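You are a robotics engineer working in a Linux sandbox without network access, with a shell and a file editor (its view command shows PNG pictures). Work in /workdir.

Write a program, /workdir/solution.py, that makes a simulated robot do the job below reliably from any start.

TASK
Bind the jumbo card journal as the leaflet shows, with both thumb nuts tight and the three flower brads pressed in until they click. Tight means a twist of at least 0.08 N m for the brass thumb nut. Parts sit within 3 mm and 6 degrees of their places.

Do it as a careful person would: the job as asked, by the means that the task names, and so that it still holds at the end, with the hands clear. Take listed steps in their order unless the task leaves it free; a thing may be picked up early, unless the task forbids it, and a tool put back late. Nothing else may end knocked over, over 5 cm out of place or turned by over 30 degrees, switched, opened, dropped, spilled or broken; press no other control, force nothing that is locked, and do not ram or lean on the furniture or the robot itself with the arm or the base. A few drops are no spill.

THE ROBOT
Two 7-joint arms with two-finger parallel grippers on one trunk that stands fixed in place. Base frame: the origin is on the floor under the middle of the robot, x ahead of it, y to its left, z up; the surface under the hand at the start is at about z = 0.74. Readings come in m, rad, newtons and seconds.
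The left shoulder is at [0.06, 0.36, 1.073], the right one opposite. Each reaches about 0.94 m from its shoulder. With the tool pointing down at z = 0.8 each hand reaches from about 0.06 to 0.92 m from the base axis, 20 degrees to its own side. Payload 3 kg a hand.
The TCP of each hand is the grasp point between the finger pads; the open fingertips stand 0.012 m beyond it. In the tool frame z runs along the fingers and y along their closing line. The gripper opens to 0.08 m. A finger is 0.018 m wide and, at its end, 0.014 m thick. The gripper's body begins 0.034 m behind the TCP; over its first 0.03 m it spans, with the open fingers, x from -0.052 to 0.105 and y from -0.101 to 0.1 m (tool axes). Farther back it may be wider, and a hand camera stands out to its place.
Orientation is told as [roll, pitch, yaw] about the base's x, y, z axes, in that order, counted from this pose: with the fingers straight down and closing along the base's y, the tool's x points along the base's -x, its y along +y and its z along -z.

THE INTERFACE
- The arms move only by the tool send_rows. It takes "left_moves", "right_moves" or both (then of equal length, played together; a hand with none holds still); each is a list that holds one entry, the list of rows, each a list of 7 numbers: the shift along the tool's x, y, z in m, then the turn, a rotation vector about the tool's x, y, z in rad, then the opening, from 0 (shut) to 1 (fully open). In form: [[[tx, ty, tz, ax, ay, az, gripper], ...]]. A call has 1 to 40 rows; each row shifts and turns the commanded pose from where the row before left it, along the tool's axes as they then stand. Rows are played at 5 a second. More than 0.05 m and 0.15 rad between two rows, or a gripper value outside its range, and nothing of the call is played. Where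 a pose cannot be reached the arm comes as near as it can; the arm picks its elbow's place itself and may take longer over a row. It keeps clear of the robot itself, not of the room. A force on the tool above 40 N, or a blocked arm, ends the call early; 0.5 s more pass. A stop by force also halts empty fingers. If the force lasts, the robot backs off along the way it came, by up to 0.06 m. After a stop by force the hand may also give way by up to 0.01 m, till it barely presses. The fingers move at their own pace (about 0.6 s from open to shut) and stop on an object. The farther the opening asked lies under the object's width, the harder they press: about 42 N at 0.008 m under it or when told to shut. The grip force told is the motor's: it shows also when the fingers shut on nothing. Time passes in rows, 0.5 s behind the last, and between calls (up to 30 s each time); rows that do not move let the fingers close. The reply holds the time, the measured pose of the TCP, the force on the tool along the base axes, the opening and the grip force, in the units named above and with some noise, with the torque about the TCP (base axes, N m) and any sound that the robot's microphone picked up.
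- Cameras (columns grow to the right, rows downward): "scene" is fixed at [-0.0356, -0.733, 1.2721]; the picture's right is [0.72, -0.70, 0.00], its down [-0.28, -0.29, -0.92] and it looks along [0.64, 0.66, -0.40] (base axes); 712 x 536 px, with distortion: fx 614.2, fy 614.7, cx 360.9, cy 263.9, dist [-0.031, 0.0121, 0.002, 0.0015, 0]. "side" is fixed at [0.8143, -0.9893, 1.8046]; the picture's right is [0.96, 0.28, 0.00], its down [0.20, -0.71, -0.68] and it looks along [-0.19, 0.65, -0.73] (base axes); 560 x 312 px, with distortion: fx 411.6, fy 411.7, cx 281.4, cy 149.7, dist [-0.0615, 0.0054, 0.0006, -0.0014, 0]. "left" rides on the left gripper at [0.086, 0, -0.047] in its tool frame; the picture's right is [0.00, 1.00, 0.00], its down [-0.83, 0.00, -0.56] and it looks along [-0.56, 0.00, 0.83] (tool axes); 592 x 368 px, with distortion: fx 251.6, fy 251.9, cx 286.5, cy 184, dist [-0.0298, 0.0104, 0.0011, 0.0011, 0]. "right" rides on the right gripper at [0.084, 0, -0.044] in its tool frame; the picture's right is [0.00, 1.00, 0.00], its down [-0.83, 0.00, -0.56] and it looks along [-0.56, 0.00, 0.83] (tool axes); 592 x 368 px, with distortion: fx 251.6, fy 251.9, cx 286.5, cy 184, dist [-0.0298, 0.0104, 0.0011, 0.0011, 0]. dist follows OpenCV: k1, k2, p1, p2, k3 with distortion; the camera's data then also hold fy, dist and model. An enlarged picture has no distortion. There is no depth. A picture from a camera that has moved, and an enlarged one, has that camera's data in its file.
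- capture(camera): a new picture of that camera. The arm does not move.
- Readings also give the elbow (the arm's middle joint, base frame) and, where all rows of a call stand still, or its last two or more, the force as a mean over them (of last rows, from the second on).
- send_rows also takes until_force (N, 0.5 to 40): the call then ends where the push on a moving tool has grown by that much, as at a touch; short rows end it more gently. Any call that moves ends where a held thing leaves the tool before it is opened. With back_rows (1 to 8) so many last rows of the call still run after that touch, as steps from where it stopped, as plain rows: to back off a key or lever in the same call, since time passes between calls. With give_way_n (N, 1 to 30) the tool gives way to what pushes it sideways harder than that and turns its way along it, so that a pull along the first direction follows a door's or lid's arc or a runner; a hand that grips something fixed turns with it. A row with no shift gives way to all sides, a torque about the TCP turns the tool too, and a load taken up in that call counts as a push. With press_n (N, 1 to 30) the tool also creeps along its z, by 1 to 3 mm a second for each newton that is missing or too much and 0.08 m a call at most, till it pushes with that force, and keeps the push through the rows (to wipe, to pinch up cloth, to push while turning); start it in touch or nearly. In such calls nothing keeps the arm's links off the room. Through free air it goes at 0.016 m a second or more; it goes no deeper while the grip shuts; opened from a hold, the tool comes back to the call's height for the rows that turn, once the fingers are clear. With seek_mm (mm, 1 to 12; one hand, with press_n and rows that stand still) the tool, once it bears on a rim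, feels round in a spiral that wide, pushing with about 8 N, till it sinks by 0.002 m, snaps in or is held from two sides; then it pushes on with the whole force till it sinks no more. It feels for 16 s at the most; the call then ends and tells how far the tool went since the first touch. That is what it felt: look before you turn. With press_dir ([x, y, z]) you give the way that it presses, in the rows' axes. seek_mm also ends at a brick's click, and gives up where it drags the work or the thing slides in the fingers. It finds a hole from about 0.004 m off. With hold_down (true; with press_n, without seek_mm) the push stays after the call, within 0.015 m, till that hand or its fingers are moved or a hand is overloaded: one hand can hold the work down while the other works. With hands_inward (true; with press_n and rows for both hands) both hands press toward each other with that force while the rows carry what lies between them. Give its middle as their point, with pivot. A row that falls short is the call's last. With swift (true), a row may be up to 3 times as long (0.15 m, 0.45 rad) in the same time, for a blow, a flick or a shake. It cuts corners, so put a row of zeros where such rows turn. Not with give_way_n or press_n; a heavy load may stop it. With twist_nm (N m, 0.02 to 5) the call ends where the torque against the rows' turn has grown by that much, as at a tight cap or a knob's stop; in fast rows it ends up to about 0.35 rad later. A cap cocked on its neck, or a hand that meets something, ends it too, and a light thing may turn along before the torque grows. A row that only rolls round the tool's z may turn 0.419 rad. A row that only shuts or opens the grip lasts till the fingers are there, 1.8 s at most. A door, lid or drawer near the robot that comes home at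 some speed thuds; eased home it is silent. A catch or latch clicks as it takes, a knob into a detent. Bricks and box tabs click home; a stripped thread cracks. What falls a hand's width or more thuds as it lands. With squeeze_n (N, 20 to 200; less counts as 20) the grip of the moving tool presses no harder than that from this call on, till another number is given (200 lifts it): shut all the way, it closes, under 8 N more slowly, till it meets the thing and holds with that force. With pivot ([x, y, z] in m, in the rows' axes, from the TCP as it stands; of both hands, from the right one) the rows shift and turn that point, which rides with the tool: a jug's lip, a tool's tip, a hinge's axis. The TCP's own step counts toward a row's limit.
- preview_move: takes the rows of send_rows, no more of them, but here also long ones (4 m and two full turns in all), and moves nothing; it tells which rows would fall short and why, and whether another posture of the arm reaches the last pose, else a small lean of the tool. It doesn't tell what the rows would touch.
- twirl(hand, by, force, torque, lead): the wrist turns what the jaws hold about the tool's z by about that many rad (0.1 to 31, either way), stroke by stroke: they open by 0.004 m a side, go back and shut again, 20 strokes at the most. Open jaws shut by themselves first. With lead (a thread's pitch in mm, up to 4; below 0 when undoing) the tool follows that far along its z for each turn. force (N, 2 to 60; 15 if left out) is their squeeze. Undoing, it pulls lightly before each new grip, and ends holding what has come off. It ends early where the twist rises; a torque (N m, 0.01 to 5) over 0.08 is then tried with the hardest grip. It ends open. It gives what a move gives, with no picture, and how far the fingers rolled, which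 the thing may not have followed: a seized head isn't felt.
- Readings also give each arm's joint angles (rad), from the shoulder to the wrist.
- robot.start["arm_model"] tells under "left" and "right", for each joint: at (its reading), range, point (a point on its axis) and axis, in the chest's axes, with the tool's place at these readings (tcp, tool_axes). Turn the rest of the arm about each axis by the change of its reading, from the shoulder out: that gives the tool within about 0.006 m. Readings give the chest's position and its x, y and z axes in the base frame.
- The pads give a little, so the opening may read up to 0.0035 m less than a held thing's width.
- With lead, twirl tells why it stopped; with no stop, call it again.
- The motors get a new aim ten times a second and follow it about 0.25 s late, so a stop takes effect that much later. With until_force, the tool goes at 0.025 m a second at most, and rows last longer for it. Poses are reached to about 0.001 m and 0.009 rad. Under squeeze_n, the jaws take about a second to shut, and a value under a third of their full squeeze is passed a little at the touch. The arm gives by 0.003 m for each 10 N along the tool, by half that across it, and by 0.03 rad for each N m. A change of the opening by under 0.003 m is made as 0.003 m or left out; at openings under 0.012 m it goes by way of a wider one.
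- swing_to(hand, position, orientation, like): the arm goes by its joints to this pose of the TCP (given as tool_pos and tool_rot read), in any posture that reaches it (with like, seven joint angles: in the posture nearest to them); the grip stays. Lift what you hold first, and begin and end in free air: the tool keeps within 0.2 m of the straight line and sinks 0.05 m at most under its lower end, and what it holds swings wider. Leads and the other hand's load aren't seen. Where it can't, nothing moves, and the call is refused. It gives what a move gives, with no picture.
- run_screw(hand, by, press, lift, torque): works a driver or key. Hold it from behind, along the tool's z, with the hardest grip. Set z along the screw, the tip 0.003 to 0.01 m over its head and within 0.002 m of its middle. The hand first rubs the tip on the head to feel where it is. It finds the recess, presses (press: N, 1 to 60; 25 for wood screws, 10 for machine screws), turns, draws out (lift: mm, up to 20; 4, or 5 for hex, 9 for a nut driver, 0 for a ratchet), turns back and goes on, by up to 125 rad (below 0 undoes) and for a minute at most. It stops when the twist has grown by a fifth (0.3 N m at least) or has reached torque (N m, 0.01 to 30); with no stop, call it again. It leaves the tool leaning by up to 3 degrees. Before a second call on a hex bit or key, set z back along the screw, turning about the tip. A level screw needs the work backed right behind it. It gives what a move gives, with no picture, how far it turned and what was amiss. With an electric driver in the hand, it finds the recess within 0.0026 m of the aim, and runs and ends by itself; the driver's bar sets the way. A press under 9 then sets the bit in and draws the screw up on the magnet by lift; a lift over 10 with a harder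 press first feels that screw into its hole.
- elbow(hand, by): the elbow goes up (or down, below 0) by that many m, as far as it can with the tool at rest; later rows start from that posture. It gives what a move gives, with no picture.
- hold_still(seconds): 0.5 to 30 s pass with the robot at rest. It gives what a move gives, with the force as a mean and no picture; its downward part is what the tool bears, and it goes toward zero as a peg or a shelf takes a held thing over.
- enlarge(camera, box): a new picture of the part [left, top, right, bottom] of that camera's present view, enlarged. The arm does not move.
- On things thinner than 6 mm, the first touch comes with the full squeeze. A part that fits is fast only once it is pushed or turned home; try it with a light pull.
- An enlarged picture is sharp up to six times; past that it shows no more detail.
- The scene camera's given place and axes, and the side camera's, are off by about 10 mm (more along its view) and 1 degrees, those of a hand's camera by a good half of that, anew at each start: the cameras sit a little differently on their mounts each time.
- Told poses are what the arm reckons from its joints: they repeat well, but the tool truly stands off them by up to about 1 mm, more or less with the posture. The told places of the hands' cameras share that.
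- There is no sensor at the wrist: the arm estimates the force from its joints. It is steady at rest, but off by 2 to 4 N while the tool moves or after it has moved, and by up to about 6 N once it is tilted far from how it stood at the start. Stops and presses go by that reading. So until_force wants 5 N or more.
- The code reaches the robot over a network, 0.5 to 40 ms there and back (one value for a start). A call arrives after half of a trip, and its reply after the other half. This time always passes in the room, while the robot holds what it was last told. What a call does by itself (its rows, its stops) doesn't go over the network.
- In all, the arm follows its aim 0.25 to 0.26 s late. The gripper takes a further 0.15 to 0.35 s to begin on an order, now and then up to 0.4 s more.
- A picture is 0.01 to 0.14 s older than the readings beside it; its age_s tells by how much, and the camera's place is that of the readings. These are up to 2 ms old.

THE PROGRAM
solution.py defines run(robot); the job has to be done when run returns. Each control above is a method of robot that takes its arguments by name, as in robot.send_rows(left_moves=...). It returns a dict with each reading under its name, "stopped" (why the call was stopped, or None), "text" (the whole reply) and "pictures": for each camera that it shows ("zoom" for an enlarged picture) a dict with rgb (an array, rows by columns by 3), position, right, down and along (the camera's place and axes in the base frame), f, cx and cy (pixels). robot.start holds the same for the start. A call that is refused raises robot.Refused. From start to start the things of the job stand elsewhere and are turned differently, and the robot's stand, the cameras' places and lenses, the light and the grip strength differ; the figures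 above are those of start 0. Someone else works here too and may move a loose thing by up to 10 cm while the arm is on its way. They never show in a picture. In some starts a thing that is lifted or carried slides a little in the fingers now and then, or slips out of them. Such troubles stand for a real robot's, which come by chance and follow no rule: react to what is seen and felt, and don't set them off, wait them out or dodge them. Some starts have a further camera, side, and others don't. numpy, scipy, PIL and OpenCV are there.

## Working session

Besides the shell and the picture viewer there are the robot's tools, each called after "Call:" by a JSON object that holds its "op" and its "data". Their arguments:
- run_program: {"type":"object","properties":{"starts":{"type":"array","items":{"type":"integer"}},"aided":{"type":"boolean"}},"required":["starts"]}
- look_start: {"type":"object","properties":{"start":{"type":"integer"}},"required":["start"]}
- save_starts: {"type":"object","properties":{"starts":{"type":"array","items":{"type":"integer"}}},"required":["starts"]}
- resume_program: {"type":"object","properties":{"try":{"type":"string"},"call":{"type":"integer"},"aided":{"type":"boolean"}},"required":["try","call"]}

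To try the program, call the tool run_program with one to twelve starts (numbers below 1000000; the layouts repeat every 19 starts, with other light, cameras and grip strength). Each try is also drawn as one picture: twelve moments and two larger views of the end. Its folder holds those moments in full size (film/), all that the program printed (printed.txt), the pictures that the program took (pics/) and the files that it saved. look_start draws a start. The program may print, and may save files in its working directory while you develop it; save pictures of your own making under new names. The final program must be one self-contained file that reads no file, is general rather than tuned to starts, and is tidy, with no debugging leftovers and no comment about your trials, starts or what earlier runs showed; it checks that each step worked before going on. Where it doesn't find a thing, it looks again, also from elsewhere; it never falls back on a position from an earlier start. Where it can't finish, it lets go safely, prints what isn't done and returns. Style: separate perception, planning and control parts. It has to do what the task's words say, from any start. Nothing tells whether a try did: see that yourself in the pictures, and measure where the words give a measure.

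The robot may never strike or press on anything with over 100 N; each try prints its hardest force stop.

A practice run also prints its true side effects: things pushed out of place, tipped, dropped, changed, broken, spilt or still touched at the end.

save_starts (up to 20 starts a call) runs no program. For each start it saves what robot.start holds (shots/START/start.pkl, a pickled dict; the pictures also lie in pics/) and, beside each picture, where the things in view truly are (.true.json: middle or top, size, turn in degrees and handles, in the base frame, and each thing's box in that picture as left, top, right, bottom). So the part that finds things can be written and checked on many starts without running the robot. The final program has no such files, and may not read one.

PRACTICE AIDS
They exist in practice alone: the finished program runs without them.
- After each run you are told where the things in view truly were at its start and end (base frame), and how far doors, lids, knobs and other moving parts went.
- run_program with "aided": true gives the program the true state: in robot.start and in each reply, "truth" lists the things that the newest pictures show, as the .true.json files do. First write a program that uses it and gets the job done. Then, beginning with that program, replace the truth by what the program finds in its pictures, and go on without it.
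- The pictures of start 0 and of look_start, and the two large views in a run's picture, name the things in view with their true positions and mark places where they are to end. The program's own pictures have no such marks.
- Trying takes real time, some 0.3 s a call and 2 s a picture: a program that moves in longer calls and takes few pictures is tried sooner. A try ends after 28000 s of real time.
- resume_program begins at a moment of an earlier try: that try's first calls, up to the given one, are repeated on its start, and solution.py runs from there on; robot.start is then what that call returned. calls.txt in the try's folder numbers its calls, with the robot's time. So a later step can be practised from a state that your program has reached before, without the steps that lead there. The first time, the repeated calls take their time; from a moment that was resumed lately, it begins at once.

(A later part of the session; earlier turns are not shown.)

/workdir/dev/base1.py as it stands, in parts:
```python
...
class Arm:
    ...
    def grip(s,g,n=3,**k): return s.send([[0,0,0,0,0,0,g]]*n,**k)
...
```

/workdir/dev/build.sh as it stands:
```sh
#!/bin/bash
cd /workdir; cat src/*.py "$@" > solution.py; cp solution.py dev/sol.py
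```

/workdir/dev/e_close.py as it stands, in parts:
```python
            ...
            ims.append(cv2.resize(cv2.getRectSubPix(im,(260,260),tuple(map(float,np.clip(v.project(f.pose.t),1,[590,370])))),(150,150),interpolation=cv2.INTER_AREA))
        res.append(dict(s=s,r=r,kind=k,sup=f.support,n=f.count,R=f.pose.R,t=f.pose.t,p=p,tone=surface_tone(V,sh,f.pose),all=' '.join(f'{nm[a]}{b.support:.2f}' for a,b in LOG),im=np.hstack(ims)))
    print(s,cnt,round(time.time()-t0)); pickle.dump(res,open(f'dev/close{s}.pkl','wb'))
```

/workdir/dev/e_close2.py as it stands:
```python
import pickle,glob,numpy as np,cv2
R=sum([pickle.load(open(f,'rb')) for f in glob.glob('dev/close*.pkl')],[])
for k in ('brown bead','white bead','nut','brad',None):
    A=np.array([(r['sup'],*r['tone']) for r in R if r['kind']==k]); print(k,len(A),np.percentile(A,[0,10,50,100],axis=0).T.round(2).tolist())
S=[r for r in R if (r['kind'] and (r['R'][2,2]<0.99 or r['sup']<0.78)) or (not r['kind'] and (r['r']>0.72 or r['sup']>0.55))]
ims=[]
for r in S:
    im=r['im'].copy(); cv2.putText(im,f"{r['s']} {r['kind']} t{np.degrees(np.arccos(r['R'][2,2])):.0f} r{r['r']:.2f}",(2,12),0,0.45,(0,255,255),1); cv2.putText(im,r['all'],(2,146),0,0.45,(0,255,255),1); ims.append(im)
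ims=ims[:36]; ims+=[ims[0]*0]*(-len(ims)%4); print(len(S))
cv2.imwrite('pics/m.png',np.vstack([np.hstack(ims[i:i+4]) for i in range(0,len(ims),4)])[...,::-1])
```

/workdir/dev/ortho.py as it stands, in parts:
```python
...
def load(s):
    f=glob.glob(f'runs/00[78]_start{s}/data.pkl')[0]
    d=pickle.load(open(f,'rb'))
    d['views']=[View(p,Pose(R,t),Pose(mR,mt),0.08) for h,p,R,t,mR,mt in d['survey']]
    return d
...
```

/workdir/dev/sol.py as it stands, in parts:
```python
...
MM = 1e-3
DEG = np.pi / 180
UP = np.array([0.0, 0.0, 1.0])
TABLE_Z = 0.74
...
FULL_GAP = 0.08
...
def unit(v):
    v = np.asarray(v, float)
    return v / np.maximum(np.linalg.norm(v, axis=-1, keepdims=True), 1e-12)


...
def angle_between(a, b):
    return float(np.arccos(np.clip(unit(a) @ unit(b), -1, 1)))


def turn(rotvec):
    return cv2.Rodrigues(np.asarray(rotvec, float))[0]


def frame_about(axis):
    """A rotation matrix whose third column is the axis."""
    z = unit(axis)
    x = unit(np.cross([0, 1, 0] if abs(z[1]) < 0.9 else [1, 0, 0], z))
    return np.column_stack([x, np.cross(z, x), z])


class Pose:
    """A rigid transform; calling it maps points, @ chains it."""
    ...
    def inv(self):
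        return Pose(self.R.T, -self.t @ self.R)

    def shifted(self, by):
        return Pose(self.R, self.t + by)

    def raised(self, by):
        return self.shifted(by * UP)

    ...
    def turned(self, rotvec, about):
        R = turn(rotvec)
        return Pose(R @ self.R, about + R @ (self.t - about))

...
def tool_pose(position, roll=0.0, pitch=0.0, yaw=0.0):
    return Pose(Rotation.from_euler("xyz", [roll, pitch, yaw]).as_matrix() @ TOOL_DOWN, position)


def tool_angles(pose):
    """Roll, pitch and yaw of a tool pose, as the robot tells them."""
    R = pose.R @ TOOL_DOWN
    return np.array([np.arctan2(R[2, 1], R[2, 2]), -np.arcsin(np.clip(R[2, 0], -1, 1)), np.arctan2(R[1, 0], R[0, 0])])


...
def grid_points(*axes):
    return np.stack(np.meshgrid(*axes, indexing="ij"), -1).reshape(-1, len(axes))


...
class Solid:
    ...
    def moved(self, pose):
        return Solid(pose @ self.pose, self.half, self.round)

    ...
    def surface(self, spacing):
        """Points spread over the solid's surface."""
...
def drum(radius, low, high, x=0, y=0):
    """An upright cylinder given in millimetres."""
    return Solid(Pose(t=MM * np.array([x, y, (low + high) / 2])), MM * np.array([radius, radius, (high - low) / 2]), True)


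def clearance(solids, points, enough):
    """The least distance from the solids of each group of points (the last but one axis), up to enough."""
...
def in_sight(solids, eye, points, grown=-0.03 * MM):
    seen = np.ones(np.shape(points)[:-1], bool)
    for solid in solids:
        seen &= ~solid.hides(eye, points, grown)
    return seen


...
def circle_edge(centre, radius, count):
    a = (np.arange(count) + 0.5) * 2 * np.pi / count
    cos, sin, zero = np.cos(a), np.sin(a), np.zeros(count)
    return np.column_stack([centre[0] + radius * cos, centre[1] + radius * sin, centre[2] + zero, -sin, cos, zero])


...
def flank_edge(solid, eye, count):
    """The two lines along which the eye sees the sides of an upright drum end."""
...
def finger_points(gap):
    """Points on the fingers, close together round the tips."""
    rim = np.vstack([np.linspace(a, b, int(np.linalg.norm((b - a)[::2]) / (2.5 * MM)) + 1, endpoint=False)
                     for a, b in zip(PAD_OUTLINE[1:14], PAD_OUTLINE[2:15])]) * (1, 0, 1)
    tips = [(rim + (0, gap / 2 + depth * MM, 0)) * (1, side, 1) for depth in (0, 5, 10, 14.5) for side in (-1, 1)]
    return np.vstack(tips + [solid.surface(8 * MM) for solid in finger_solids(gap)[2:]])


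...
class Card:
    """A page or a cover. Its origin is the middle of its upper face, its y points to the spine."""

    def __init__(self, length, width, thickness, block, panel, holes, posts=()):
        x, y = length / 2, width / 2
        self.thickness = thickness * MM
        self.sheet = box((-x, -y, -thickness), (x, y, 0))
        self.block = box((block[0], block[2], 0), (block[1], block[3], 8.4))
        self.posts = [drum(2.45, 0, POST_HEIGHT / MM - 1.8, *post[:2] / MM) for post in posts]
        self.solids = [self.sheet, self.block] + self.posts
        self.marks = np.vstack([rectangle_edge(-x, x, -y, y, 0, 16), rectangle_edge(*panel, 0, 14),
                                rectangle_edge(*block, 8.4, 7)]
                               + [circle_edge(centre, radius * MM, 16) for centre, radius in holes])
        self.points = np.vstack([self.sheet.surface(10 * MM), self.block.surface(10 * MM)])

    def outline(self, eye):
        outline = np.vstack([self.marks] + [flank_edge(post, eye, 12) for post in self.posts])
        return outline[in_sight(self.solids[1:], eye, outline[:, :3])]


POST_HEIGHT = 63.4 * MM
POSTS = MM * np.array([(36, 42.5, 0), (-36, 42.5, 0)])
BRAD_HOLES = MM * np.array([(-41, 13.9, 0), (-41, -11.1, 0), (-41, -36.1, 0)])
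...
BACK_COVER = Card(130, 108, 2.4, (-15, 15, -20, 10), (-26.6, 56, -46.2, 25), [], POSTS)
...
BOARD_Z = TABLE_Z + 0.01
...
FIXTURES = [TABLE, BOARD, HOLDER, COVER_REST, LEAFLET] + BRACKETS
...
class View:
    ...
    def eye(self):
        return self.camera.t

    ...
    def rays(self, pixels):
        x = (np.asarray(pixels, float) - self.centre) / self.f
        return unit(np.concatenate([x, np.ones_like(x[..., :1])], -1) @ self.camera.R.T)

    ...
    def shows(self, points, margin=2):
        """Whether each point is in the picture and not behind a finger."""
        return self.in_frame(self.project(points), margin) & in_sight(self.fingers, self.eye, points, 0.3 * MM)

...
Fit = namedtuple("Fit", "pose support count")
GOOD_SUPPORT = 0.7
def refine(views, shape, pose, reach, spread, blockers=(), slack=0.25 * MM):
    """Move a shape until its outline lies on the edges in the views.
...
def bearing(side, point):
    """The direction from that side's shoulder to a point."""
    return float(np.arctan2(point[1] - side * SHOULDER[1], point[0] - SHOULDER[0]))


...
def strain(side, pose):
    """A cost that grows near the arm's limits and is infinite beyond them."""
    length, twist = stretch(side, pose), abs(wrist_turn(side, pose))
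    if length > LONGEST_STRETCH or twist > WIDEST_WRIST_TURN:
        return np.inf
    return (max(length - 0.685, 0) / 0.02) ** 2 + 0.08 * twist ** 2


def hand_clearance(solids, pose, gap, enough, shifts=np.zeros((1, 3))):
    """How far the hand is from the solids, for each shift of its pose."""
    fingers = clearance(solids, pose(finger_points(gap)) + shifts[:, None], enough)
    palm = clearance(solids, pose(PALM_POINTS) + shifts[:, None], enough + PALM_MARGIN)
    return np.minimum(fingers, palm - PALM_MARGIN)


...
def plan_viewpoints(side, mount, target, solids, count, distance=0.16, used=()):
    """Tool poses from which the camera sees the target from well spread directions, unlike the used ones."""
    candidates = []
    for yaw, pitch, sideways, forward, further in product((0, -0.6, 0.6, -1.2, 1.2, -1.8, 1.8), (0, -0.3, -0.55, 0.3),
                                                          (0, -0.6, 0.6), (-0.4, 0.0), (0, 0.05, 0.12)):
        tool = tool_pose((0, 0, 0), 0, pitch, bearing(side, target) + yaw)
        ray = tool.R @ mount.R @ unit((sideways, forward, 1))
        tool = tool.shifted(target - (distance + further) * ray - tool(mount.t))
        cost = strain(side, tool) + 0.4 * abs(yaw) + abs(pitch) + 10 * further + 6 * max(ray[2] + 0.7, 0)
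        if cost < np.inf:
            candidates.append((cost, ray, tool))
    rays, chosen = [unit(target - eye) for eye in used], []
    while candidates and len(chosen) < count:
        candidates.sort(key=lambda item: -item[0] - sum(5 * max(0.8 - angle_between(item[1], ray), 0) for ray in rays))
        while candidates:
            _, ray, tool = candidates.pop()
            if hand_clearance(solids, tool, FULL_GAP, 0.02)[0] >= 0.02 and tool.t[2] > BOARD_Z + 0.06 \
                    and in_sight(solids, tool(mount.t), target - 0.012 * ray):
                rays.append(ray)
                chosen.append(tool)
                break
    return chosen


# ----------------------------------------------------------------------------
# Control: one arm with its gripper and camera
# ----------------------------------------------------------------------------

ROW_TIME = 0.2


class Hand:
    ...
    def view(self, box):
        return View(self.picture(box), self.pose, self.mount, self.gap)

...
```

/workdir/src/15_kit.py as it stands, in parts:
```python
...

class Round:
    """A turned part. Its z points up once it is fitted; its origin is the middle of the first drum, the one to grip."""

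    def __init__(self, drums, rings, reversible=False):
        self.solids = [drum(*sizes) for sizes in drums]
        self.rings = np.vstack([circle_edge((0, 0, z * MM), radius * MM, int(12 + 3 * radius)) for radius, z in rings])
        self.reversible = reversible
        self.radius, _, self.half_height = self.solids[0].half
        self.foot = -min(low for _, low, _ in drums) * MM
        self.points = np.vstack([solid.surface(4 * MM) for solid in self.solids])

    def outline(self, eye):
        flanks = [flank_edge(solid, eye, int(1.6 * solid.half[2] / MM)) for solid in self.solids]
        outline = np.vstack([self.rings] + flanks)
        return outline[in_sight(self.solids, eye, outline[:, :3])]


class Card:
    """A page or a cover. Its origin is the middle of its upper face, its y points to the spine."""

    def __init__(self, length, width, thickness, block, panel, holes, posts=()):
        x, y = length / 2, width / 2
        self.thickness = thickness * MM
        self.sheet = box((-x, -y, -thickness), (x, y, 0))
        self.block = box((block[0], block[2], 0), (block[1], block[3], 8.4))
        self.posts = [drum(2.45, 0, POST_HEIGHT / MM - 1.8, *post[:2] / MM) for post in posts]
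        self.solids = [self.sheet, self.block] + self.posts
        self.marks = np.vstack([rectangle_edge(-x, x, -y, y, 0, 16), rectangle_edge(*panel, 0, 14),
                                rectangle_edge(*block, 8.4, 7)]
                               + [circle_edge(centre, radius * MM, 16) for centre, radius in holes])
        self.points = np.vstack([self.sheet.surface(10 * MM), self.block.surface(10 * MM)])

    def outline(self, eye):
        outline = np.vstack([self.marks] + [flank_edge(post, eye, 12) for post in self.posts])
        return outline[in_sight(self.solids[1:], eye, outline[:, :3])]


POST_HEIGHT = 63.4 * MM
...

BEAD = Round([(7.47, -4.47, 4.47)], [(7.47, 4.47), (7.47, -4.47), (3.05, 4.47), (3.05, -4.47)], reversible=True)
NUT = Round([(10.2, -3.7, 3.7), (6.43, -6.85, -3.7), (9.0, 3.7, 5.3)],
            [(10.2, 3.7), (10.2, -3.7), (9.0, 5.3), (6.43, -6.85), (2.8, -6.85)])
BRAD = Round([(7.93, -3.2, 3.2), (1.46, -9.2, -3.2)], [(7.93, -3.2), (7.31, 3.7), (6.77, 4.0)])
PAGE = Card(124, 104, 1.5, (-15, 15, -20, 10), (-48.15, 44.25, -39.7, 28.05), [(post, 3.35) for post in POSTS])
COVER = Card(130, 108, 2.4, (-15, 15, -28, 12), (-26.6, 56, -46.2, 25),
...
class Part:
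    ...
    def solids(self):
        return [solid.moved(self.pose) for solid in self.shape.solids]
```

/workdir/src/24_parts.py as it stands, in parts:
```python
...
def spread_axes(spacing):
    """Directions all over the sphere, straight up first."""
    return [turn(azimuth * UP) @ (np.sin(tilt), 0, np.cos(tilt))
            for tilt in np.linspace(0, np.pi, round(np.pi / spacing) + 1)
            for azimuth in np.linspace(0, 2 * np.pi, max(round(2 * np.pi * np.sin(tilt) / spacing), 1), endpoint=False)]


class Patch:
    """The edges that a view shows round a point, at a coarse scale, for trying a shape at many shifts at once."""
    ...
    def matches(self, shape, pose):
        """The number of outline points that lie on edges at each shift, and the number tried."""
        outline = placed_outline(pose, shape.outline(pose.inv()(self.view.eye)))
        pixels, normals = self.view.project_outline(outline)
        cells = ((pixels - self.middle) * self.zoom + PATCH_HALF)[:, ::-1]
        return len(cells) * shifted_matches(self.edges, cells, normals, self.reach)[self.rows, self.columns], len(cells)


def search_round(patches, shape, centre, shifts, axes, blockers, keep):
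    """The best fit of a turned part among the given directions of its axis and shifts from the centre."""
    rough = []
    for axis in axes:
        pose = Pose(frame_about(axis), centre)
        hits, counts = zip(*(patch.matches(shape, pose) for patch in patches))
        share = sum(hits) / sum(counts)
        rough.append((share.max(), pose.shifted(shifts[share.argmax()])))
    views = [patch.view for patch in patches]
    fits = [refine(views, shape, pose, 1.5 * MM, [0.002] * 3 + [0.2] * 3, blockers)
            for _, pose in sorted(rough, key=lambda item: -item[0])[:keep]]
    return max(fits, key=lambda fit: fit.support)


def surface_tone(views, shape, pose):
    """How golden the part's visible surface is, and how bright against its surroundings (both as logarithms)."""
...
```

View /workdir/pics/m.png

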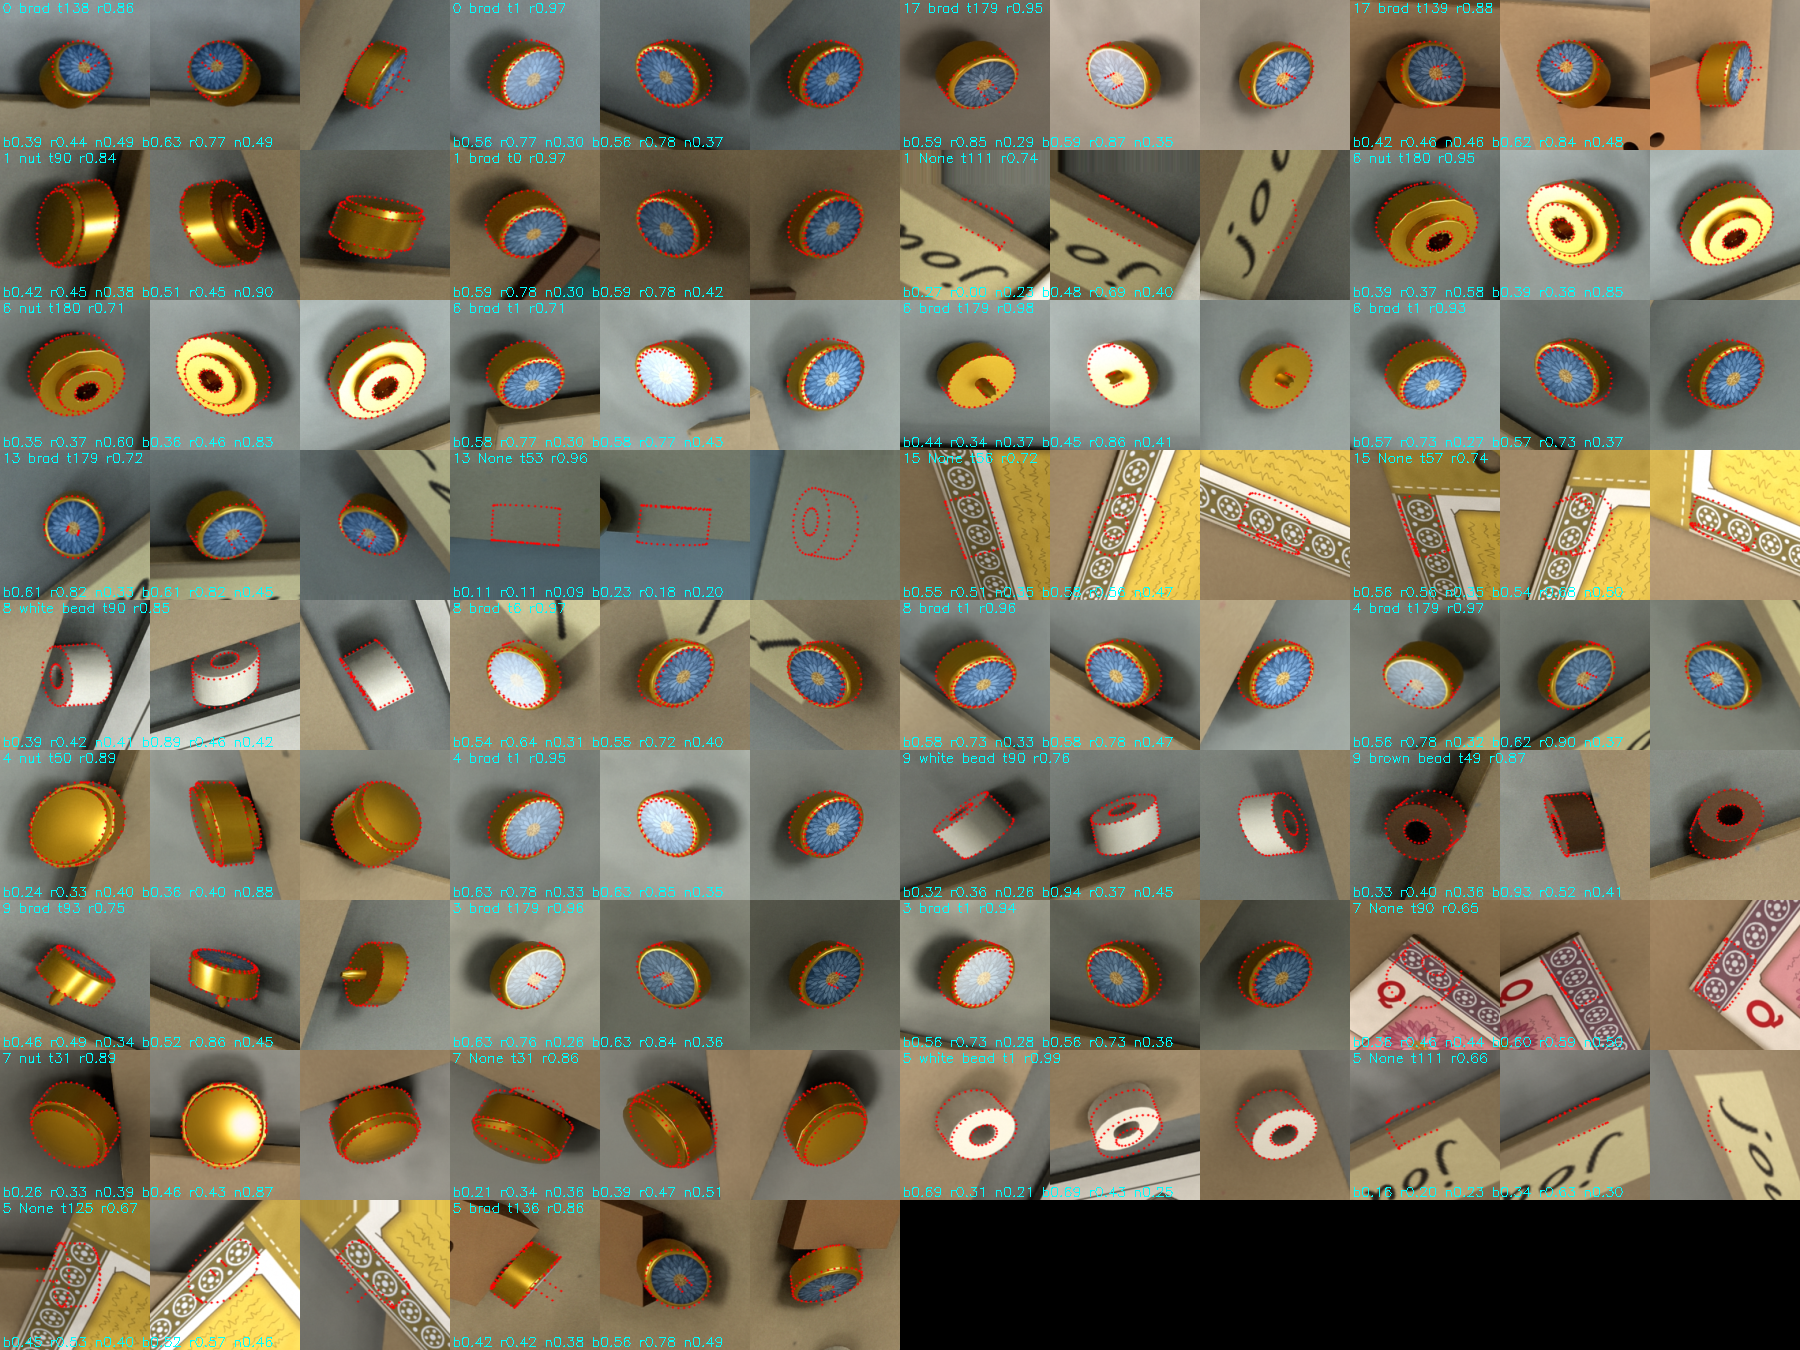

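```bash
cd /workdir; grep "^\[ *0.85. *0.05" runs/010_start5/log.txt; grep "^\[ *0.82. *-0.4[56]" runs/010_start7/log.txt;  cat runs/010_start*/log.txt | grep err | awk '{for(i=1;i<=NF;i++) if($i=="err") print $(i+1)}' | sort -n | uniq -c | tr '\n' ' ' | tr -s ' '; echo; grep -h "err [12]\.[0-9]" runs/010_start*/log.txt | head -8
python3 - <<'EOF'
s=open('src/15_kit.py').read()
a=s.index('class Round:'); b=s.index('class Card:')
s=s[:a]+'''class Round:
    """A turned part. Its z points up once it is fitted; its origin is the middle of the first drum, the one to grip."""

    def __init__(self, drums, rings, brass):
        self.solids = [drum(*sizes) for sizes in drums]
        self.rings = np.vstack([circle_edge((0, 0, z * MM), radius * MM, int(12 + 3 * radius)) for radius, z in rings])
        self.reversible = len(drums) == 1
        self.radius, _, self.half_height = self.solids[0].half
        self.foot = -min(low for _, low, _ in drums) * MM
        self.points = np.vstack([solid.surface(4 * MM) for solid in self.solids])
        self.skin = self.solids[0].surface(2.6 * MM)
        self.brass = np.full(len(self.skin), brass)

    def silhouette(self, eye):
        return [flank_edge(solid, eye, int(1.6 * solid.half[2] / MM)) for solid in self.solids]

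    def outline(self, eye):
        outline = np.vstack([self.rings] + self.silhouette(eye))
        return outline[in_sight(self.solids, eye, outline[:, :3])]


class Brad(Round):
    """A brass head with a rounded upper edge and a flower on top, on a pin."""

    def __init__(self):
        super().__init__([(7.95, -3, 3), (1.46, -9, -3)], [(7.95, -3), (6.77, 4.2)], True)
        self.brass = (self.skin[:, 2] < self.half_height) | (np.hypot(*self.skin.T[:2]) > 7 * MM)

    def silhouette(self, eye):
        edge = circle_edge((0, 0, self.half_height), 6.75 * MM, 36)
        outward, sight = unit(edge[:, :3] * (1, 1, 0)), eye - edge[:, :3]
        slope = np.arctan(-(outward * sight).sum(1) / sight[:, 2])
        edge[:, :3] += 1.2 * MM * (np.cos(slope)[:, None] * outward + np.sin(slope)[:, None] * UP)
        return super().silhouette(eye) + [edge[slope > 0]]


'''+s[b:]
s=s.replace("(3.05, -4.47)], reversible=True)","(3.05, -4.47)], False)").replace("(2.8, -6.85)])","(2.8, -6.85)], True)")
a=s.index('BRAD = Round'); b=s.index('PAGE = Card')
s=s[:a]+'BRAD = Brad()\n'+s[b:]
open('src/15_kit.py','w').write(s)
s=open('src/24_parts.py').read()
a=s.index('def search_round')
s=s[:a]+'''def skin_colours(view, shape, pose):
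    """The colours on the visible surface of a turned part, and whether each should be brass."""
    seen = in_sight(shape.solids, pose.inv()(view.eye), shape.skin) & view.shows(pose(shape.skin))
    return view.colours(pose(0.9 * shape.skin))[seen], shape.brass[seen]


def colour_mismatch(views, shape, pose):
    """The share of the surface, glare aside, that is brass where it should not be or the other way round."""
    colours, expected = map(np.concatenate, zip(*(skin_colours(view, shape, pose) for view in views)))
    brass = colours[:, 1] + 8 > 1.85 * (colours[:, 2] + 8)
    return ((brass != expected) & (colours[:, 1] < 245)).sum() / max(len(colours), 1)


def search_round(patches, shape, centre, shifts, axes, blockers, keep):
    """The best fit of a turned part among the given directions of its axis and shifts from the centre."""
    views = [patch.view for patch in patches]
    rough = []
    for axis in axes:
        pose = Pose(frame_about(axis), centre)
        hits, counts = zip(*(patch.matches(shape, pose) for patch in patches))
        share = sum(hits) / sum(counts)
        rough.append(Fit(pose.shifted(shifts[share.argmax()]), share.max(), sum(counts)))

    def judged(fits):
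        fits = [fit._replace(support=fit.support - 0.5 * colour_mismatch(views, shape, fit.pose)) for fit in fits]
        return sorted(fits, key=lambda fit: -fit.support)

    rough = judged(sorted(rough, key=lambda fit: -fit.support)[:4 * keep])[:keep]
    return judged([refine(views, shape, fit.pose, 1.5 * MM, [0.002] * 3 + [0.2] * 3, blockers) for fit in rough])[0]


def kind_of(views, shape, pose):
    if shape is not BEAD:
        return "nut" if shape is NUT else "brad"
    brightness = np.concatenate([skin_colours(view, shape, pose)[0][:, 1] / np.median(view.smooth[::8, ::8, 1]) for view in views])
    return "white bead" if np.percentile(brightness, 65) > 0.85 else "brown bead"


def recognise(views, centre, blockers):
    """The bead, nut or brad that the views show near the centre, if any."""
    shifts = MM * grid_points(np.arange(-11, 12), np.arange(-11, 12), np.arange(-12, 13))
    patches = [Patch(view, centre, shifts) for view in views]
    found = []
    for axes, keep, convincing in (([UP], 1, 0.85), (spread_axes(18 * DEG), 5, GOOD_SUPPORT)):
        for shape in (BEAD, BRAD, NUT):
            tried = [axis for axis in axes if axis[2] > -0.01 or not shape.reversible]
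            fit = search_round(patches, shape, centre, shifts, tried, blockers, keep)
            found.append((fit.support * min(fit.count / (30 * len(views)), 1), shape, fit.pose))
        support, shape, pose = max(found, key=lambda item: item[0])
        if support > convincing:
            return Part(kind_of(views, shape, pose), pose)
    return None


'''
open('src/24_parts.py','w').write(s)
s=open('dev/e_close.py').read()
s=s.replace("tone=surface_tone(V,sh,f.pose)","tone=(colour_mismatch(V,sh,f.pose),np.percentile(np.concatenate([skin_colours(v,sh,f.pose)[0][:,1]/np.median(v.smooth[::8,::8,1]) for v in V]),65))")
open('dev/e_close.py','w').write(s)
EOF
dev/build.sh; export OMP_NUM_THREADS=1; python3 dev/e_close.py 0 1 3 4 5 6 > /tmp/a.txt 2>&1 & python3 dev/e_close.py 7 8 9 13 15 17 >/tmp/b.txt 2>&1; wait; grep -v "^[0-9]* {" /tmp/a.txt /tmp/b.txt; python3 dev/e_close2.py
python3 - <<'EOF'
import pickle,glob,numpy as np
R=sum([pickle.load(open(f,'rb')) for f in glob.glob('/workdir/dev/close*.pkl')],[])
for r in R:
    if r['kind'] and (r['R'][2,2]<0.995 or r['sup']<0.8): print(r['s'],r['kind'],round(np.degrees(np.arccos(r['R'][2,2]))),r['all'])
EOF
```

```text
[0.855 0.058 0.757] 0.99 [0.77  0.05  0.813] [ 0.   -0.   -1.56] err 0.7 None 0.06
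[0.855 0.058 0.757] 0.99 [ 0.831 -0.019  0.853] [ 0.   -0.55 -0.36] err 0.9 None 0.09
[0.855 0.058 0.757] 0.99 [0.773 0.134 0.848] [ 0.   -0.   -2.16] err 1.8 None 0.12
[ 0.826 -0.462  0.747] 0.89 [ 0.817 -0.459  0.832] [ 0.   -0.   -0.13] err 0.6 None 0.07
[ 0.826 -0.462  0.747] 0.89 [ 0.825 -0.472  0.832] [ 0.   -0.    1.67] err 0.8 None 0.1
[ 0.826 -0.462  0.747] 0.89 [ 0.832 -0.454  0.832] [ 0.   -0.   -1.93] err 0.6 None 0.14
 6 0.1 19 0.2 31 0.3 72 0.4 67 0.5 86 0.6 76 0.7 63 0.8 47 0.9 39 1.0 25 1.1 26 1.2 14 1.3 11 1.4 10 1.5 8 1.6 3 1.7 4 1.8 2 1.9 1 2.0 2 2.2 
[ 0.872 -0.414  0.747] 0.87 [ 0.827 -0.324  0.824] [ 0.   -0.    1.13] err 1.3 None 0.07
[ 0.815 -0.366  0.757] 0.94 [ 0.813 -0.363  0.83 ] [ 0.   -0.    1.79] err 1.2 None 0.11
[ 0.488 -0.242  0.747] 0.91 [ 0.527 -0.149  0.824] [ 0.   -0.    0.27] err 1.8 None 0.12
[ 0.685 -0.172  0.757] 0.99 [ 0.722 -0.078  0.834] [ 0.   -0.    0.29] err 1.3 None 0.13
[ 0.466 -0.168  0.747] 0.93 [ 0.556 -0.21   0.824] [ 0.   -0.    0.44] err 1.0 None 0.1
[ 0.545 -0.147  0.747] 0.97 [ 0.633 -0.192  0.824] [ 0.   -0.    0.41] err 1.0 None 0.09
[ 0.545 -0.147  0.747] 0.97 [ 0.568 -0.05   0.824] [ 0.   -0.    2.21] err 1.0 None 0.15
[ 0.523 -0.104  0.747] 0.91 [ 0.616 -0.141  0.824] [ 0.  -0.   0.5] err 1.6 None 0.08
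brown bead 73 [[0.83, 0.88, 0.96, 1.0], [0.0, 0.0, 0.0, 0.3], [0.45, 0.48, 0.55, 0.65]]
white bead 48 [[0.89, 0.93, 0.97, 0.99], [0.0, 0.0, 0.0, 0.0], [1.27, 1.53, 1.68, 1.88]]
nut 23 [[0.79, 0.82, 0.88, 0.93], [0.0, 0.0, 0.01, 0.11], [0.61, 0.67, 0.75, 1.23]]
brad 40 [[0.78, 0.82, 0.88, 0.92], [0.08, 0.11, 0.13, 0.2], [0.71, 0.82, 0.89, 1.23]]
None 20 [[0.23, 0.34, 0.42, 0.69], [0.0, 0.0, 0.0, 0.14], [0.51, 0.64, 1.35, 1.8]]
19
0 brad 43 b0.17 r0.32 n0.02 b0.39 r0.88 n0.22
17 brad 42 b0.17 r0.22 n0.05 b0.34 r0.90 n0.16
1 nut 90 b-0.01 r0.26 n0.18 b0.17 r0.44 n0.90
6 nut 180 b0.07 r0.21 n0.54 b0.27 r0.42 n0.81
6 nut 180 b0.03 r0.29 n0.59 b0.39 r0.41 n0.80
6 brad 0 b0.32 r0.80 n-0.04 b0.32 r0.80 n0.06
6 brad 180 b0.09 r0.27 n-0.03 b0.09 r0.85 n0.07
13 brad 1 b0.41 r0.78 n-0.09 b0.41 r0.78 n0.11
8 white bead 90 b0.39 r0.09 n-0.09 b0.89 r0.14 n-0.08
8 nut 0 b-0.08 r0.19 n0.79 b0.05 r0.42 n0.79
4 nut 50 b-0.23 r0.02 n0.18 b-0.02 r0.38 n0.88
9 white bead 90 b0.32 r0.04 n-0.24 b0.94 r0.04 n-0.05
9 brown bead 49 b0.33 r0.03 n-0.14 b0.93 r0.16 n-0.09
9 brad 93 b0.20 r0.09 n-0.09 b0.34 r0.85 n0.18
3 brad 0 b0.29 r0.80 n-0.19 b0.32 r0.80 n0.06
7 nut 31 b-0.18 r0.13 n0.26 b0.04 r0.46 n0.87
5 brad 45 b0.19 r0.11 n-0.08 b0.28 r0.84 n0.17
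```

```bash
cd /workdir; sed -i 's/> 1.85 \* (colours/> 2.15 * (colours/; s/\[0.002\] \* 3 + \[0.2\] \* 3, blockers) for fit in rough/[0.002] * 3 + [0.2] * 3, blockers, 0.5 * MM) for fit in rough/' src/24_parts.py
python3 - <<'EOF'
s=open('src/30_paths.py').read()
a=s.index("    rays, chosen = ")
s=s[:a]+'''    rays, chosen = [unit(target - eye) for eye in used], []

    def merit(candidate):
        cost, ray, tool = candidate
        sameness = sum(max(0.8 - angle_between(ray, other), 0) for other in rays)
        return -cost - 4 * sameness - (np.linalg.norm(tool.R - chosen[-1].R) if chosen else 0)

    while candidates and len(chosen) < count:
        candidates.sort(key=merit)
        while candidates:
            _, ray, tool = candidates.pop()
            if tool.t[2] > BOARD_Z + 0.06 and hand_clearance(solids, tool, FULL_GAP, 0.02)[0] > 0.019 \\
                    and in_sight(solids, tool(mount.t), target - 0.012 * ray):
                rays.append(ray)
                chosen.append(tool)
                break
    return chosen


'''
s=s.replace("(0, -0.6, 0.6), (-0.4, 0.0), (0, 0.05, 0.12)","(0, -0.6, 0.6), (-0.45, -0.1, 0.25), (0, 0.05, 0.12)").replace("0.4 * abs(yaw) + abs(pitch) + 10 * further + 6 * max(ray[2] + 0.7, 0)","0.7 * abs(yaw) + abs(pitch) + 10 * further + 5 * max(ray[2] + 0.65, 0)")
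open('src/30_paths.py','w').write(s)
s=open('src/15_kit.py').read()
s=s.replace('''        self.brass = np.full(len(self.skin), brass)
''','''        self.brass = np.full(len(self.skin), brass)

    def jaw_lines(self, pose, along):
        """Directions in which the jaws can close on the part, with its width; along is a level one to include."""
        level = unit(np.cross(UP if abs(pose.axis[2]) < np.cos(4 * DEG) else along, pose.axis))
        return [(turn(pose.axis * spin) @ level, 2 * self.radius) for spin in np.arange(0, 360, 15) * DEG]
''')
s=s.replace("        self.radius, _, self.half_height = self.solids[0].half\n","        self.handle = self.solids[0]\n        self.radius, _, self.half_height = self.handle.half\n").replace("self.skin = self.solids[0]","self.skin = self.handle")
s=s.replace("self.block","self.handle").replace("        self.thickness = thickness * MM\n","        self.foot = thickness * MM\n")
s=s.replace('''self.handle.surface(10 * MM)])
''','''self.handle.surface(10 * MM)])

    def jaw_lines(self, pose, _along):
        return [(sign * pose.R[:, k], 2 * self.handle.half[k]) for k in (0, 1) for sign in (-1, 1)]
''')
s=s.replace('''its y points to the spine."""
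''','''its y points to the spine."""

    reversible = False
''')
s=s.replace('''POST_HEIGHT = 63.4''','''class Post:
    """The threaded end of a binding post. Its origin is the middle of its tip."""

    solids = [drum(2.49, -11, -1.8), drum(2.38, -35, -12)]

    def outline(self, eye):
        outline = np.vstack([circle_edge((0, 0, 0), 1.5 * MM, 14), circle_edge((0, 0, -1.8 * MM), 2.49 * MM, 20)]
                            + [flank_edge(solid, eye, 12) for solid in self.solids])
        return outline[(outline[:, 2] != -1.8 * MM) | (outline[:, :2] @ eye[:2] < 0)]


POST_HEIGHT = 63.4''')
open('src/15_kit.py','w').write(s)
EOF
cat > src/32_grasps.py <<'EOF'
# ----------------------------------------------------------------------------
# Planning: grasps and places
# ----------------------------------------------------------------------------

FINGER_MARGIN = 1.3 * MM
LEANS = DEG * np.array([0, -7, 7, -14, 14, -21, 21, -27, 28, 36, 44])
GRIP_SPOTS = MM * grid_points([0, -2, 2, -4, 4, -5.5, 5.5], [0], np.arange(3, 12.1, 0.75))
YAW_CHOICES = (0, -0.4, 0.4, -0.8, 0.8, -1.2, 1.2, -1.6, 1.6, -2.1, 2.1, -2.6, 2.6, np.pi)
RELEASE_PLAY = 8 * MM
REGRASP_COST = 4.0

Grasp = namedtuple("Grasp", "side tool held width opening cost")
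Transfer = namedtuple("Transfer", "part grasp place final cost")


def right_way_up(part):
    if part.shape.reversible and part.pose.axis[2] < 0:
        return Pose(frame_about(-part.pose.axis), part.pose.t)
    return part.pose


def contact_lengths(half_height, axis):
    """For each grip spot, the length of a handle's side that lies well within the pads; axis is in the tool frame."""
    points = GRIP_SPOTS[:, None] + np.linspace(-half_height, half_height, 15)[:, None] * axis
    beyond = np.abs(points[..., ::2] - (0, 3 * MM)) - (4.5 * MM, 4.8 * MM)
    depth = 4 * MM - np.linalg.norm(np.maximum(beyond, 0), axis=-1)
    return 2 * half_height * np.clip(depth / (2.5 * MM), 0, 1).mean(1)


def grasp_attitudes(part, along):
    """Orientations of the tool in which its jaws meet the part squarely, each with the part's width."""
    pose = right_way_up(part)
    for y, width in part.shape.jaw_lines(pose, along):
        if abs(y[2]) > 0.27:
            continue
        down = unit(y[2] * y - UP)
        in_line = np.arctan2(np.cross(pose.axis, down) @ y, -pose.axis @ down)
        for lean in np.r_[LEANS, [in_line] if 2 * DEG < abs(in_line) < LEANS.max() else []]:
            z = turn(lean * y) @ down
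            yield np.column_stack([np.cross(y, z), y, z]), width


def fit_grasp(side, part, attitude, width, solids):
    """The firmest grasp in this attitude that keeps the hand clear of everything, if there is one."""
    pose, handle = right_way_up(part), part.shape.handle
    tool = Pose(attitude, pose(handle.pose.t))
    contact = contact_lengths(handle.half[2], pose.axis @ attitude)
    costs = 4 * (1 - contact / (2 * handle.half[2])) ** 2 + 100 * np.abs(GRIP_SPOTS[:, 0]) - 20 * GRIP_SPOTS[:, 2]
    order = np.array([k for k in np.argsort(costs) if contact[k] > 2.2 * MM])
    shifts = -GRIP_SPOTS @ attitude.T
    for batch in np.array_split(order, [6, 24]):
        batch = batch[hand_clearance(solids, tool, round(width, 3), 2 * MM, shifts[batch]) >= FINGER_MARGIN]
        for play in (14 * MM, 8 * MM, 4 * MM) if len(batch) else ():
            opening = round(width + play, 3)
            free = batch[hand_clearance(solids + part.solids, tool, opening, 2 * MM, shifts[batch]) >= FINGER_MARGIN]
            if len(free):
                tool = tool.shifted(shifts[free[0]])
                return Grasp(side, tool, tool.inv() @ pose, width, opening, costs[free[0]] + 3 * MM / play)
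    return None


def with_yaw(tool, yaw, about):
    return tool.turned((yaw - tool_angles(tool)[2]) * UP, about)


def place_choices(side, shape, held, goal):
    """Tool poses in reach that bring a held part to its goal, with their costs, the easiest first."""
    tool = goal @ held.inv()
    if isinstance(shape, Card):
        choices = [(strain(side, tool) + 0.4 * (1 - held.R[0, 1]), tool)]
    else:
        tools = [(abs(yaw), with_yaw(tool, bearing(side, goal.t) + yaw, goal.t)) for yaw in YAW_CHOICES]
        choices = [(strain(side, tool) + 0.3 * yaw, tool) for yaw, tool in tools]
    return sorted((choice for choice in choices if choice[0] < np.inf), key=lambda choice: choice[0])


def plan_place(side, shape, held, width, goal, solids):
    for cost, tool in place_choices(side, shape, held, goal):
        if hand_clearance(solids, tool.raised(2 * MM), round(width + RELEASE_PLAY, 3), 2 * MM)[0] > 0:
            return cost, tool
    return np.inf, None


def free_spots(shape, solids):
    """Level places within reach of both hands that have room for the part and the fingers, the handiest first."""
    radius = np.linalg.norm(shape.points, axis=1).max() + (0.015 if isinstance(shape, Card) else 0.045)
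    disc = drum(radius / MM, 0, 0).surface(0.012)
    spots = []
    for z in (TABLE_Z, BOARD_Z):
        centres = grid_points(np.arange(0.39, 0.7, 0.025), np.arange(-0.25, 0.26, 0.025), [z])
        borne = clearance(solids, (centres[:, None] + disc[::7])[..., None, :], 0.005).max(1) < 0.003
        clear = np.min([clearance(solids, centres[:, None] + disc + h * UP, 0.008) for h in (0.008, 0.02)], axis=0) > 0.0065
        spots.extend(centres[borne & clear])
    return sorted(spots, key=lambda spot: np.hypot(spot[0] - 0.52, 0.5 * spot[1]))[::3][:8]


def righting(shape, held):
    """The tool's attitude for setting a held part down as nearly upright as the table allows, and the tilt left."""
    axis = -held.axis if shape.reversible and held.axis[2] > 0 else held.axis
    needed = np.arctan2(axis[0], -axis[2])
    pitch = np.clip(needed, -25 * DEG, 43 * DEG)
    return tool_pose((0, 0, 0), 0, pitch, 0), abs(needed - pitch)


def plan_set_down(side, shape, held, width, spots, solids):
    """A tool pose that sets a held part down on one of the spots, to be taken anew."""
    attitude, _ = righting(shape, held)
    gap = round(width + RELEASE_PLAY, 3)
    middle = attitude(held.t)
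    lowest = min((attitude @ held)(shape.points)[:, 2].min() - 0.5 * MM, attitude(finger_points(gap))[:, 2].min() - MM)
    for spot, yaw in product(spots, YAW_CHOICES[:9]):
        tool = with_yaw(attitude.shifted(spot - (middle[0], middle[1], lowest)), bearing(side, spot) + yaw, spot)
        if strain(side, tool) < 1 and hand_clearance(solids, tool.raised(MM), gap, 2 * MM)[0] > 0:
            return tool
    return None


def plan_transfer(part, goal, solids, along, bound=np.inf, regrasp=True):
    """The best way to take the part to its goal or, failing that, to a spot from which that will be easier."""
    shape, pose = part.shape, right_way_up(part)
    easy_lean, widest_lean = DEG * np.array({BEAD: (16, 30), BRAD: (14, 30), NUT: (5, 22)}.get(shape, (10, 22)))
    options = []
    for (attitude, width), side in product(grasp_attitudes(part, along), (-1, 1)):
        tool = Pose(attitude, pose(shape.handle.pose.t) - 8 * MM * attitude[:, 2])
        effort = strain(side, tool) + 3 * (1 + attitude[2, 2]) + 4 * abs(attitude[2, 1])
        if effort == np.inf:
            continue
        held = tool.inv() @ pose
        lean = angle_between(held.axis, -UP)
        if lean < widest_lean:
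            for cost, _ in place_choices(side, shape, held, goal)[:1]:
                options.append((effort + (lean / easy_lean) ** 2, cost, True, side, attitude, width))
        if regrasp:
            options.append((effort + REGRASP_COST + 12 * righting(shape, held)[1], 0, False, side, attitude, width))
    best, spots = None, None
    for cost, least_more, final, side, attitude, width in sorted(options, key=lambda option: option[0] + option[1]):
        if cost + least_more >= bound:
            break
        grasp = fit_grasp(side, part, attitude, width, solids)
        if grasp is None or strain(side, grasp.tool) == np.inf:
            continue
        if final:
            more, place = plan_place(side, shape, grasp.held, width, goal, solids)
        else:
            spots = free_spots(shape, solids) if spots is None else spots
            more, place = 0, plan_set_down(side, shape, grasp.held, width, spots, solids)
        if place is not None and cost + grasp.cost + more < bound:
            best = Transfer(part, grasp, place, final, cost + grasp.cost + more)
            bound = best.cost - 0.3
    return best


EOF
dev/build.sh
cat > dev/e_plan.py <<'EOF'
import sys,time,pickle; sys.path.insert(0,'dev')
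from sol import *
def scene(s):
    d=pickle.load(open(f'runs/010_start{s}/data.pkl','rb')); B=Pose(*d['board']); parts=[Part(k,Pose(R,t)) for k,(R,t,_) in d['cards'].items()]
    for r in pickle.load(open(f'dev/close{s}.pkl','rb')):
        if r['kind'] and all(np.linalg.norm(p.pose.t-r['t'])>0.008 for p in parts): parts.append(Part(r['kind'],Pose(r['R'],r['t'])))
    return B,parts
if __name__=='__main__':
  for s in map(int,sys.argv[1:]):
    B,parts=scene(s); jig=B.raised(.0024); fixed=[x.moved(B) for x in FIXTURES]+[x.moved(jig) for x in BACK_COVER.solids]; T=0
    for p in parts:
        goal=jig@Pose(t={BEAD:POSTS[0]+0.04*UP,NUT:POSTS[0]+0.068*UP,BRAD:BRAD_HOLES[1]+0.057*UP}.get(p.shape,0.0105*UP if 'green' in p.kind else 0.021*UP))
        t0=time.time(); m=plan_transfer(p,goal,fixed+[x for q in parts if q is not p for x in q.solids],B.R[:,0]); dt=time.time()-t0; T+=dt
        if m is None: print(s,p.kind,p.pose.t.round(3),p.pose.axis.round(2),'NONE',round(dt,1))
        elif m.cost>3.5: print(s,p.kind,p.pose.t.round(3),'tilt',round(angle_between(p.pose.axis,UP)/DEG),'LR'[m.grasp.side<0],'final' if m.final else 'stage',(tool_angles(m.grasp.tool)/DEG).round(),(m.grasp.held(p.shape.handle.pose.t)*1e3).round(1)[::2],(tool_angles(m.place)/DEG).round(),'left',round(angle_between((m.place@m.grasp.held).axis,UP)/DEG),f'c{m.cost:.1f} g{m.grasp.cost:.1f} {dt:.1f}s')
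    print(s,'time',round(T,1))
EOF
export OMP_NUM_THREADS=1; python3 dev/e_plan.py 0 1 3 4 5 6 > /tmp/a.txt 2>&1 & python3 dev/e_plan.py 7 8 9 13 15 17 >/tmp/b.txt 2>&1; wait; cat /tmp/a.txt /tmp/b.txt | tr -s ' '
```

```text
0 time 7.0
1 pink page [0.833 0.244 0.752] tilt 0 L stage [ 0. -7. 12.] [0. 9.7] [ 0. -7. -35.] left 0 c4.8 g0.7 1.2s
1 blue page [0.838 0.065 0.751] tilt 0 L stage [ 0. -21. 0.] [5.5 9. ] [ 0. -21. -35.] left 0 c5.7 g1.1 1.4s
1 nut [ 0.723 -0.462 0.75 ] tilt 90 R stage [ 0. -27. 89.] [-0. 8.2] [ 0. 43. 44.] left 20 c8.6 g0.1 0.3s
1 time 12.4
3 pink page [0.872 0.321 0.75 ] tilt 7 L stage [ -4. 21. -148.] [-4. 9.8] [ 0. 27. -39.] left 0 c5.7 g1.1 1.1s
3 white bead [ 0.881 -0.083 0.744] [-0. -0. 1.] NONE 0.8
3 time 10.3
4 nut [ 0.643 -0.358 0.75 ] tilt 50 R final [ 0. 44. -96.] [0. 9.8] [ 0. -6. 33.] left 0 c3.5 g0.7 0.1s
4 time 8.0
5 nut [ 0.752 -0.264 0.756] tilt 0 R stage [-0. -0. 45.] [0. 7.5] [ 0. 0. 45.] left 0 c4.1 g0.1 0.4s
5 nut [ 0.876 -0.258 0.747] tilt 0 R stage [ 0. -21. -0.] [2. 7.5] [ 0. -21. 45.] left 0 c4.6 g0.3 0.4s
5 time 9.9
6 nut [ 0.758 -0.478 0.746] tilt 180 R stage [ -0. -27. 45.] [0. 9.] [ 0. 43. 47.] left 110 c27.8 g0.4 0.5s
6 brad [ 0.489 -0.345 0.744] tilt 180 R stage [ -0. -27. 30.] [ 2. 10.5] [ 0. 43. 47.] left 110 c28.6 g1.2 2.1s
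6 time 10.9
7 nut [ 0.826 -0.46 0.749] tilt 31 R stage [ -0. 7. 105.] [-5.5 10.5] [ 0. 38. 71.] left 0 c5.9 g1.8 0.6s
7 time 6.2
8 white bead [0.825 0.058 0.747] tilt 90 L stage [ 0. -21. 4.] [5.5 8.2] [ 0. 43. -123.] left 154 c10.9 g1.0 0.9s
8 nut [ 0.774 -0.194 0.756] tilt 0 R stage [-0. 0. 75.] [0. 7.5] [ 0. -0. 26.] left 0 c4.1 g0.1 0.6s
8 nut [ 0.727 -0.107 0.756] tilt 0 R stage [-0. -0. 75.] [0. 7.5] [ 0. 0. 26.] left 0 c4.1 g0.1 0.9s
8 time 10.5
9 white bead [0.502 0.192 0.747] tilt 90 L stage [ 0. -27. 7.] [-0. 8.2] [ 0. 43. -72.] left 160 c8.9 g0.2 0.5s
9 brad [ 0.501 -0.156 0.748] tilt 93 R stage [ -0. -27. 2.] [0. 8.2] [ 0. 43. 37.] left 23 c9.4 g0.0 0.8s
9 time 6.8
13 time 7.9
15 pink page [0.926 0.389 0.748] [ 0.07 -0. 1. ] NONE 0.0
15 front cover [ 0.837 -0.08 0.76 ] tilt 0 R final [ -0. -14. -0.] [4. 9.] [ -0. -14. -0.] left 0 c4.6 g0.9 0.1s
15 white bead [0.892 0.137 0.755] tilt 0 L final [ 0. -27. -30.] [4. 8.3] [ 0. -27. -19.] left 0 c5.2 g0.7 0.3s
15 brown bead [ 0.623 -0.329 0.745] tilt 0 R stage [-0. -0. 45.] [0. 9.] [ 0. -0. 32.] left 0 c4.5 g0.5 1.4s
15 nut [ 0.755 -0.314 0.747] tilt 0 R stage [ 0. -0. 90.] [0. 6.8] [ 0. 0. 32.] left 0 c4.1 g0.1 0.5s
15 white bead [ 0.691 -0.21 0.755] tilt 0 L final [ 0. -21. -45.] [4. 9.] [ 0. -21. -19.] left 0 c4.0 g0.9 0.4s
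15 brown bead [ 0.899 -0.199 0.754] tilt 0 R stage [ 0. 36. 180.] [-5.5 8.3] [ 0. 36. 32.] left 0 c6.0 g1.0 1.0s
15 nut [ 0.846 -0.171 0.757] tilt 0 R stage [ 0. -14. 30.] [0. 8.2] [ 0. -14. 32.] left 0 c4.3 g0.2 0.4s
15 time 8.0
17 time 6.6
```

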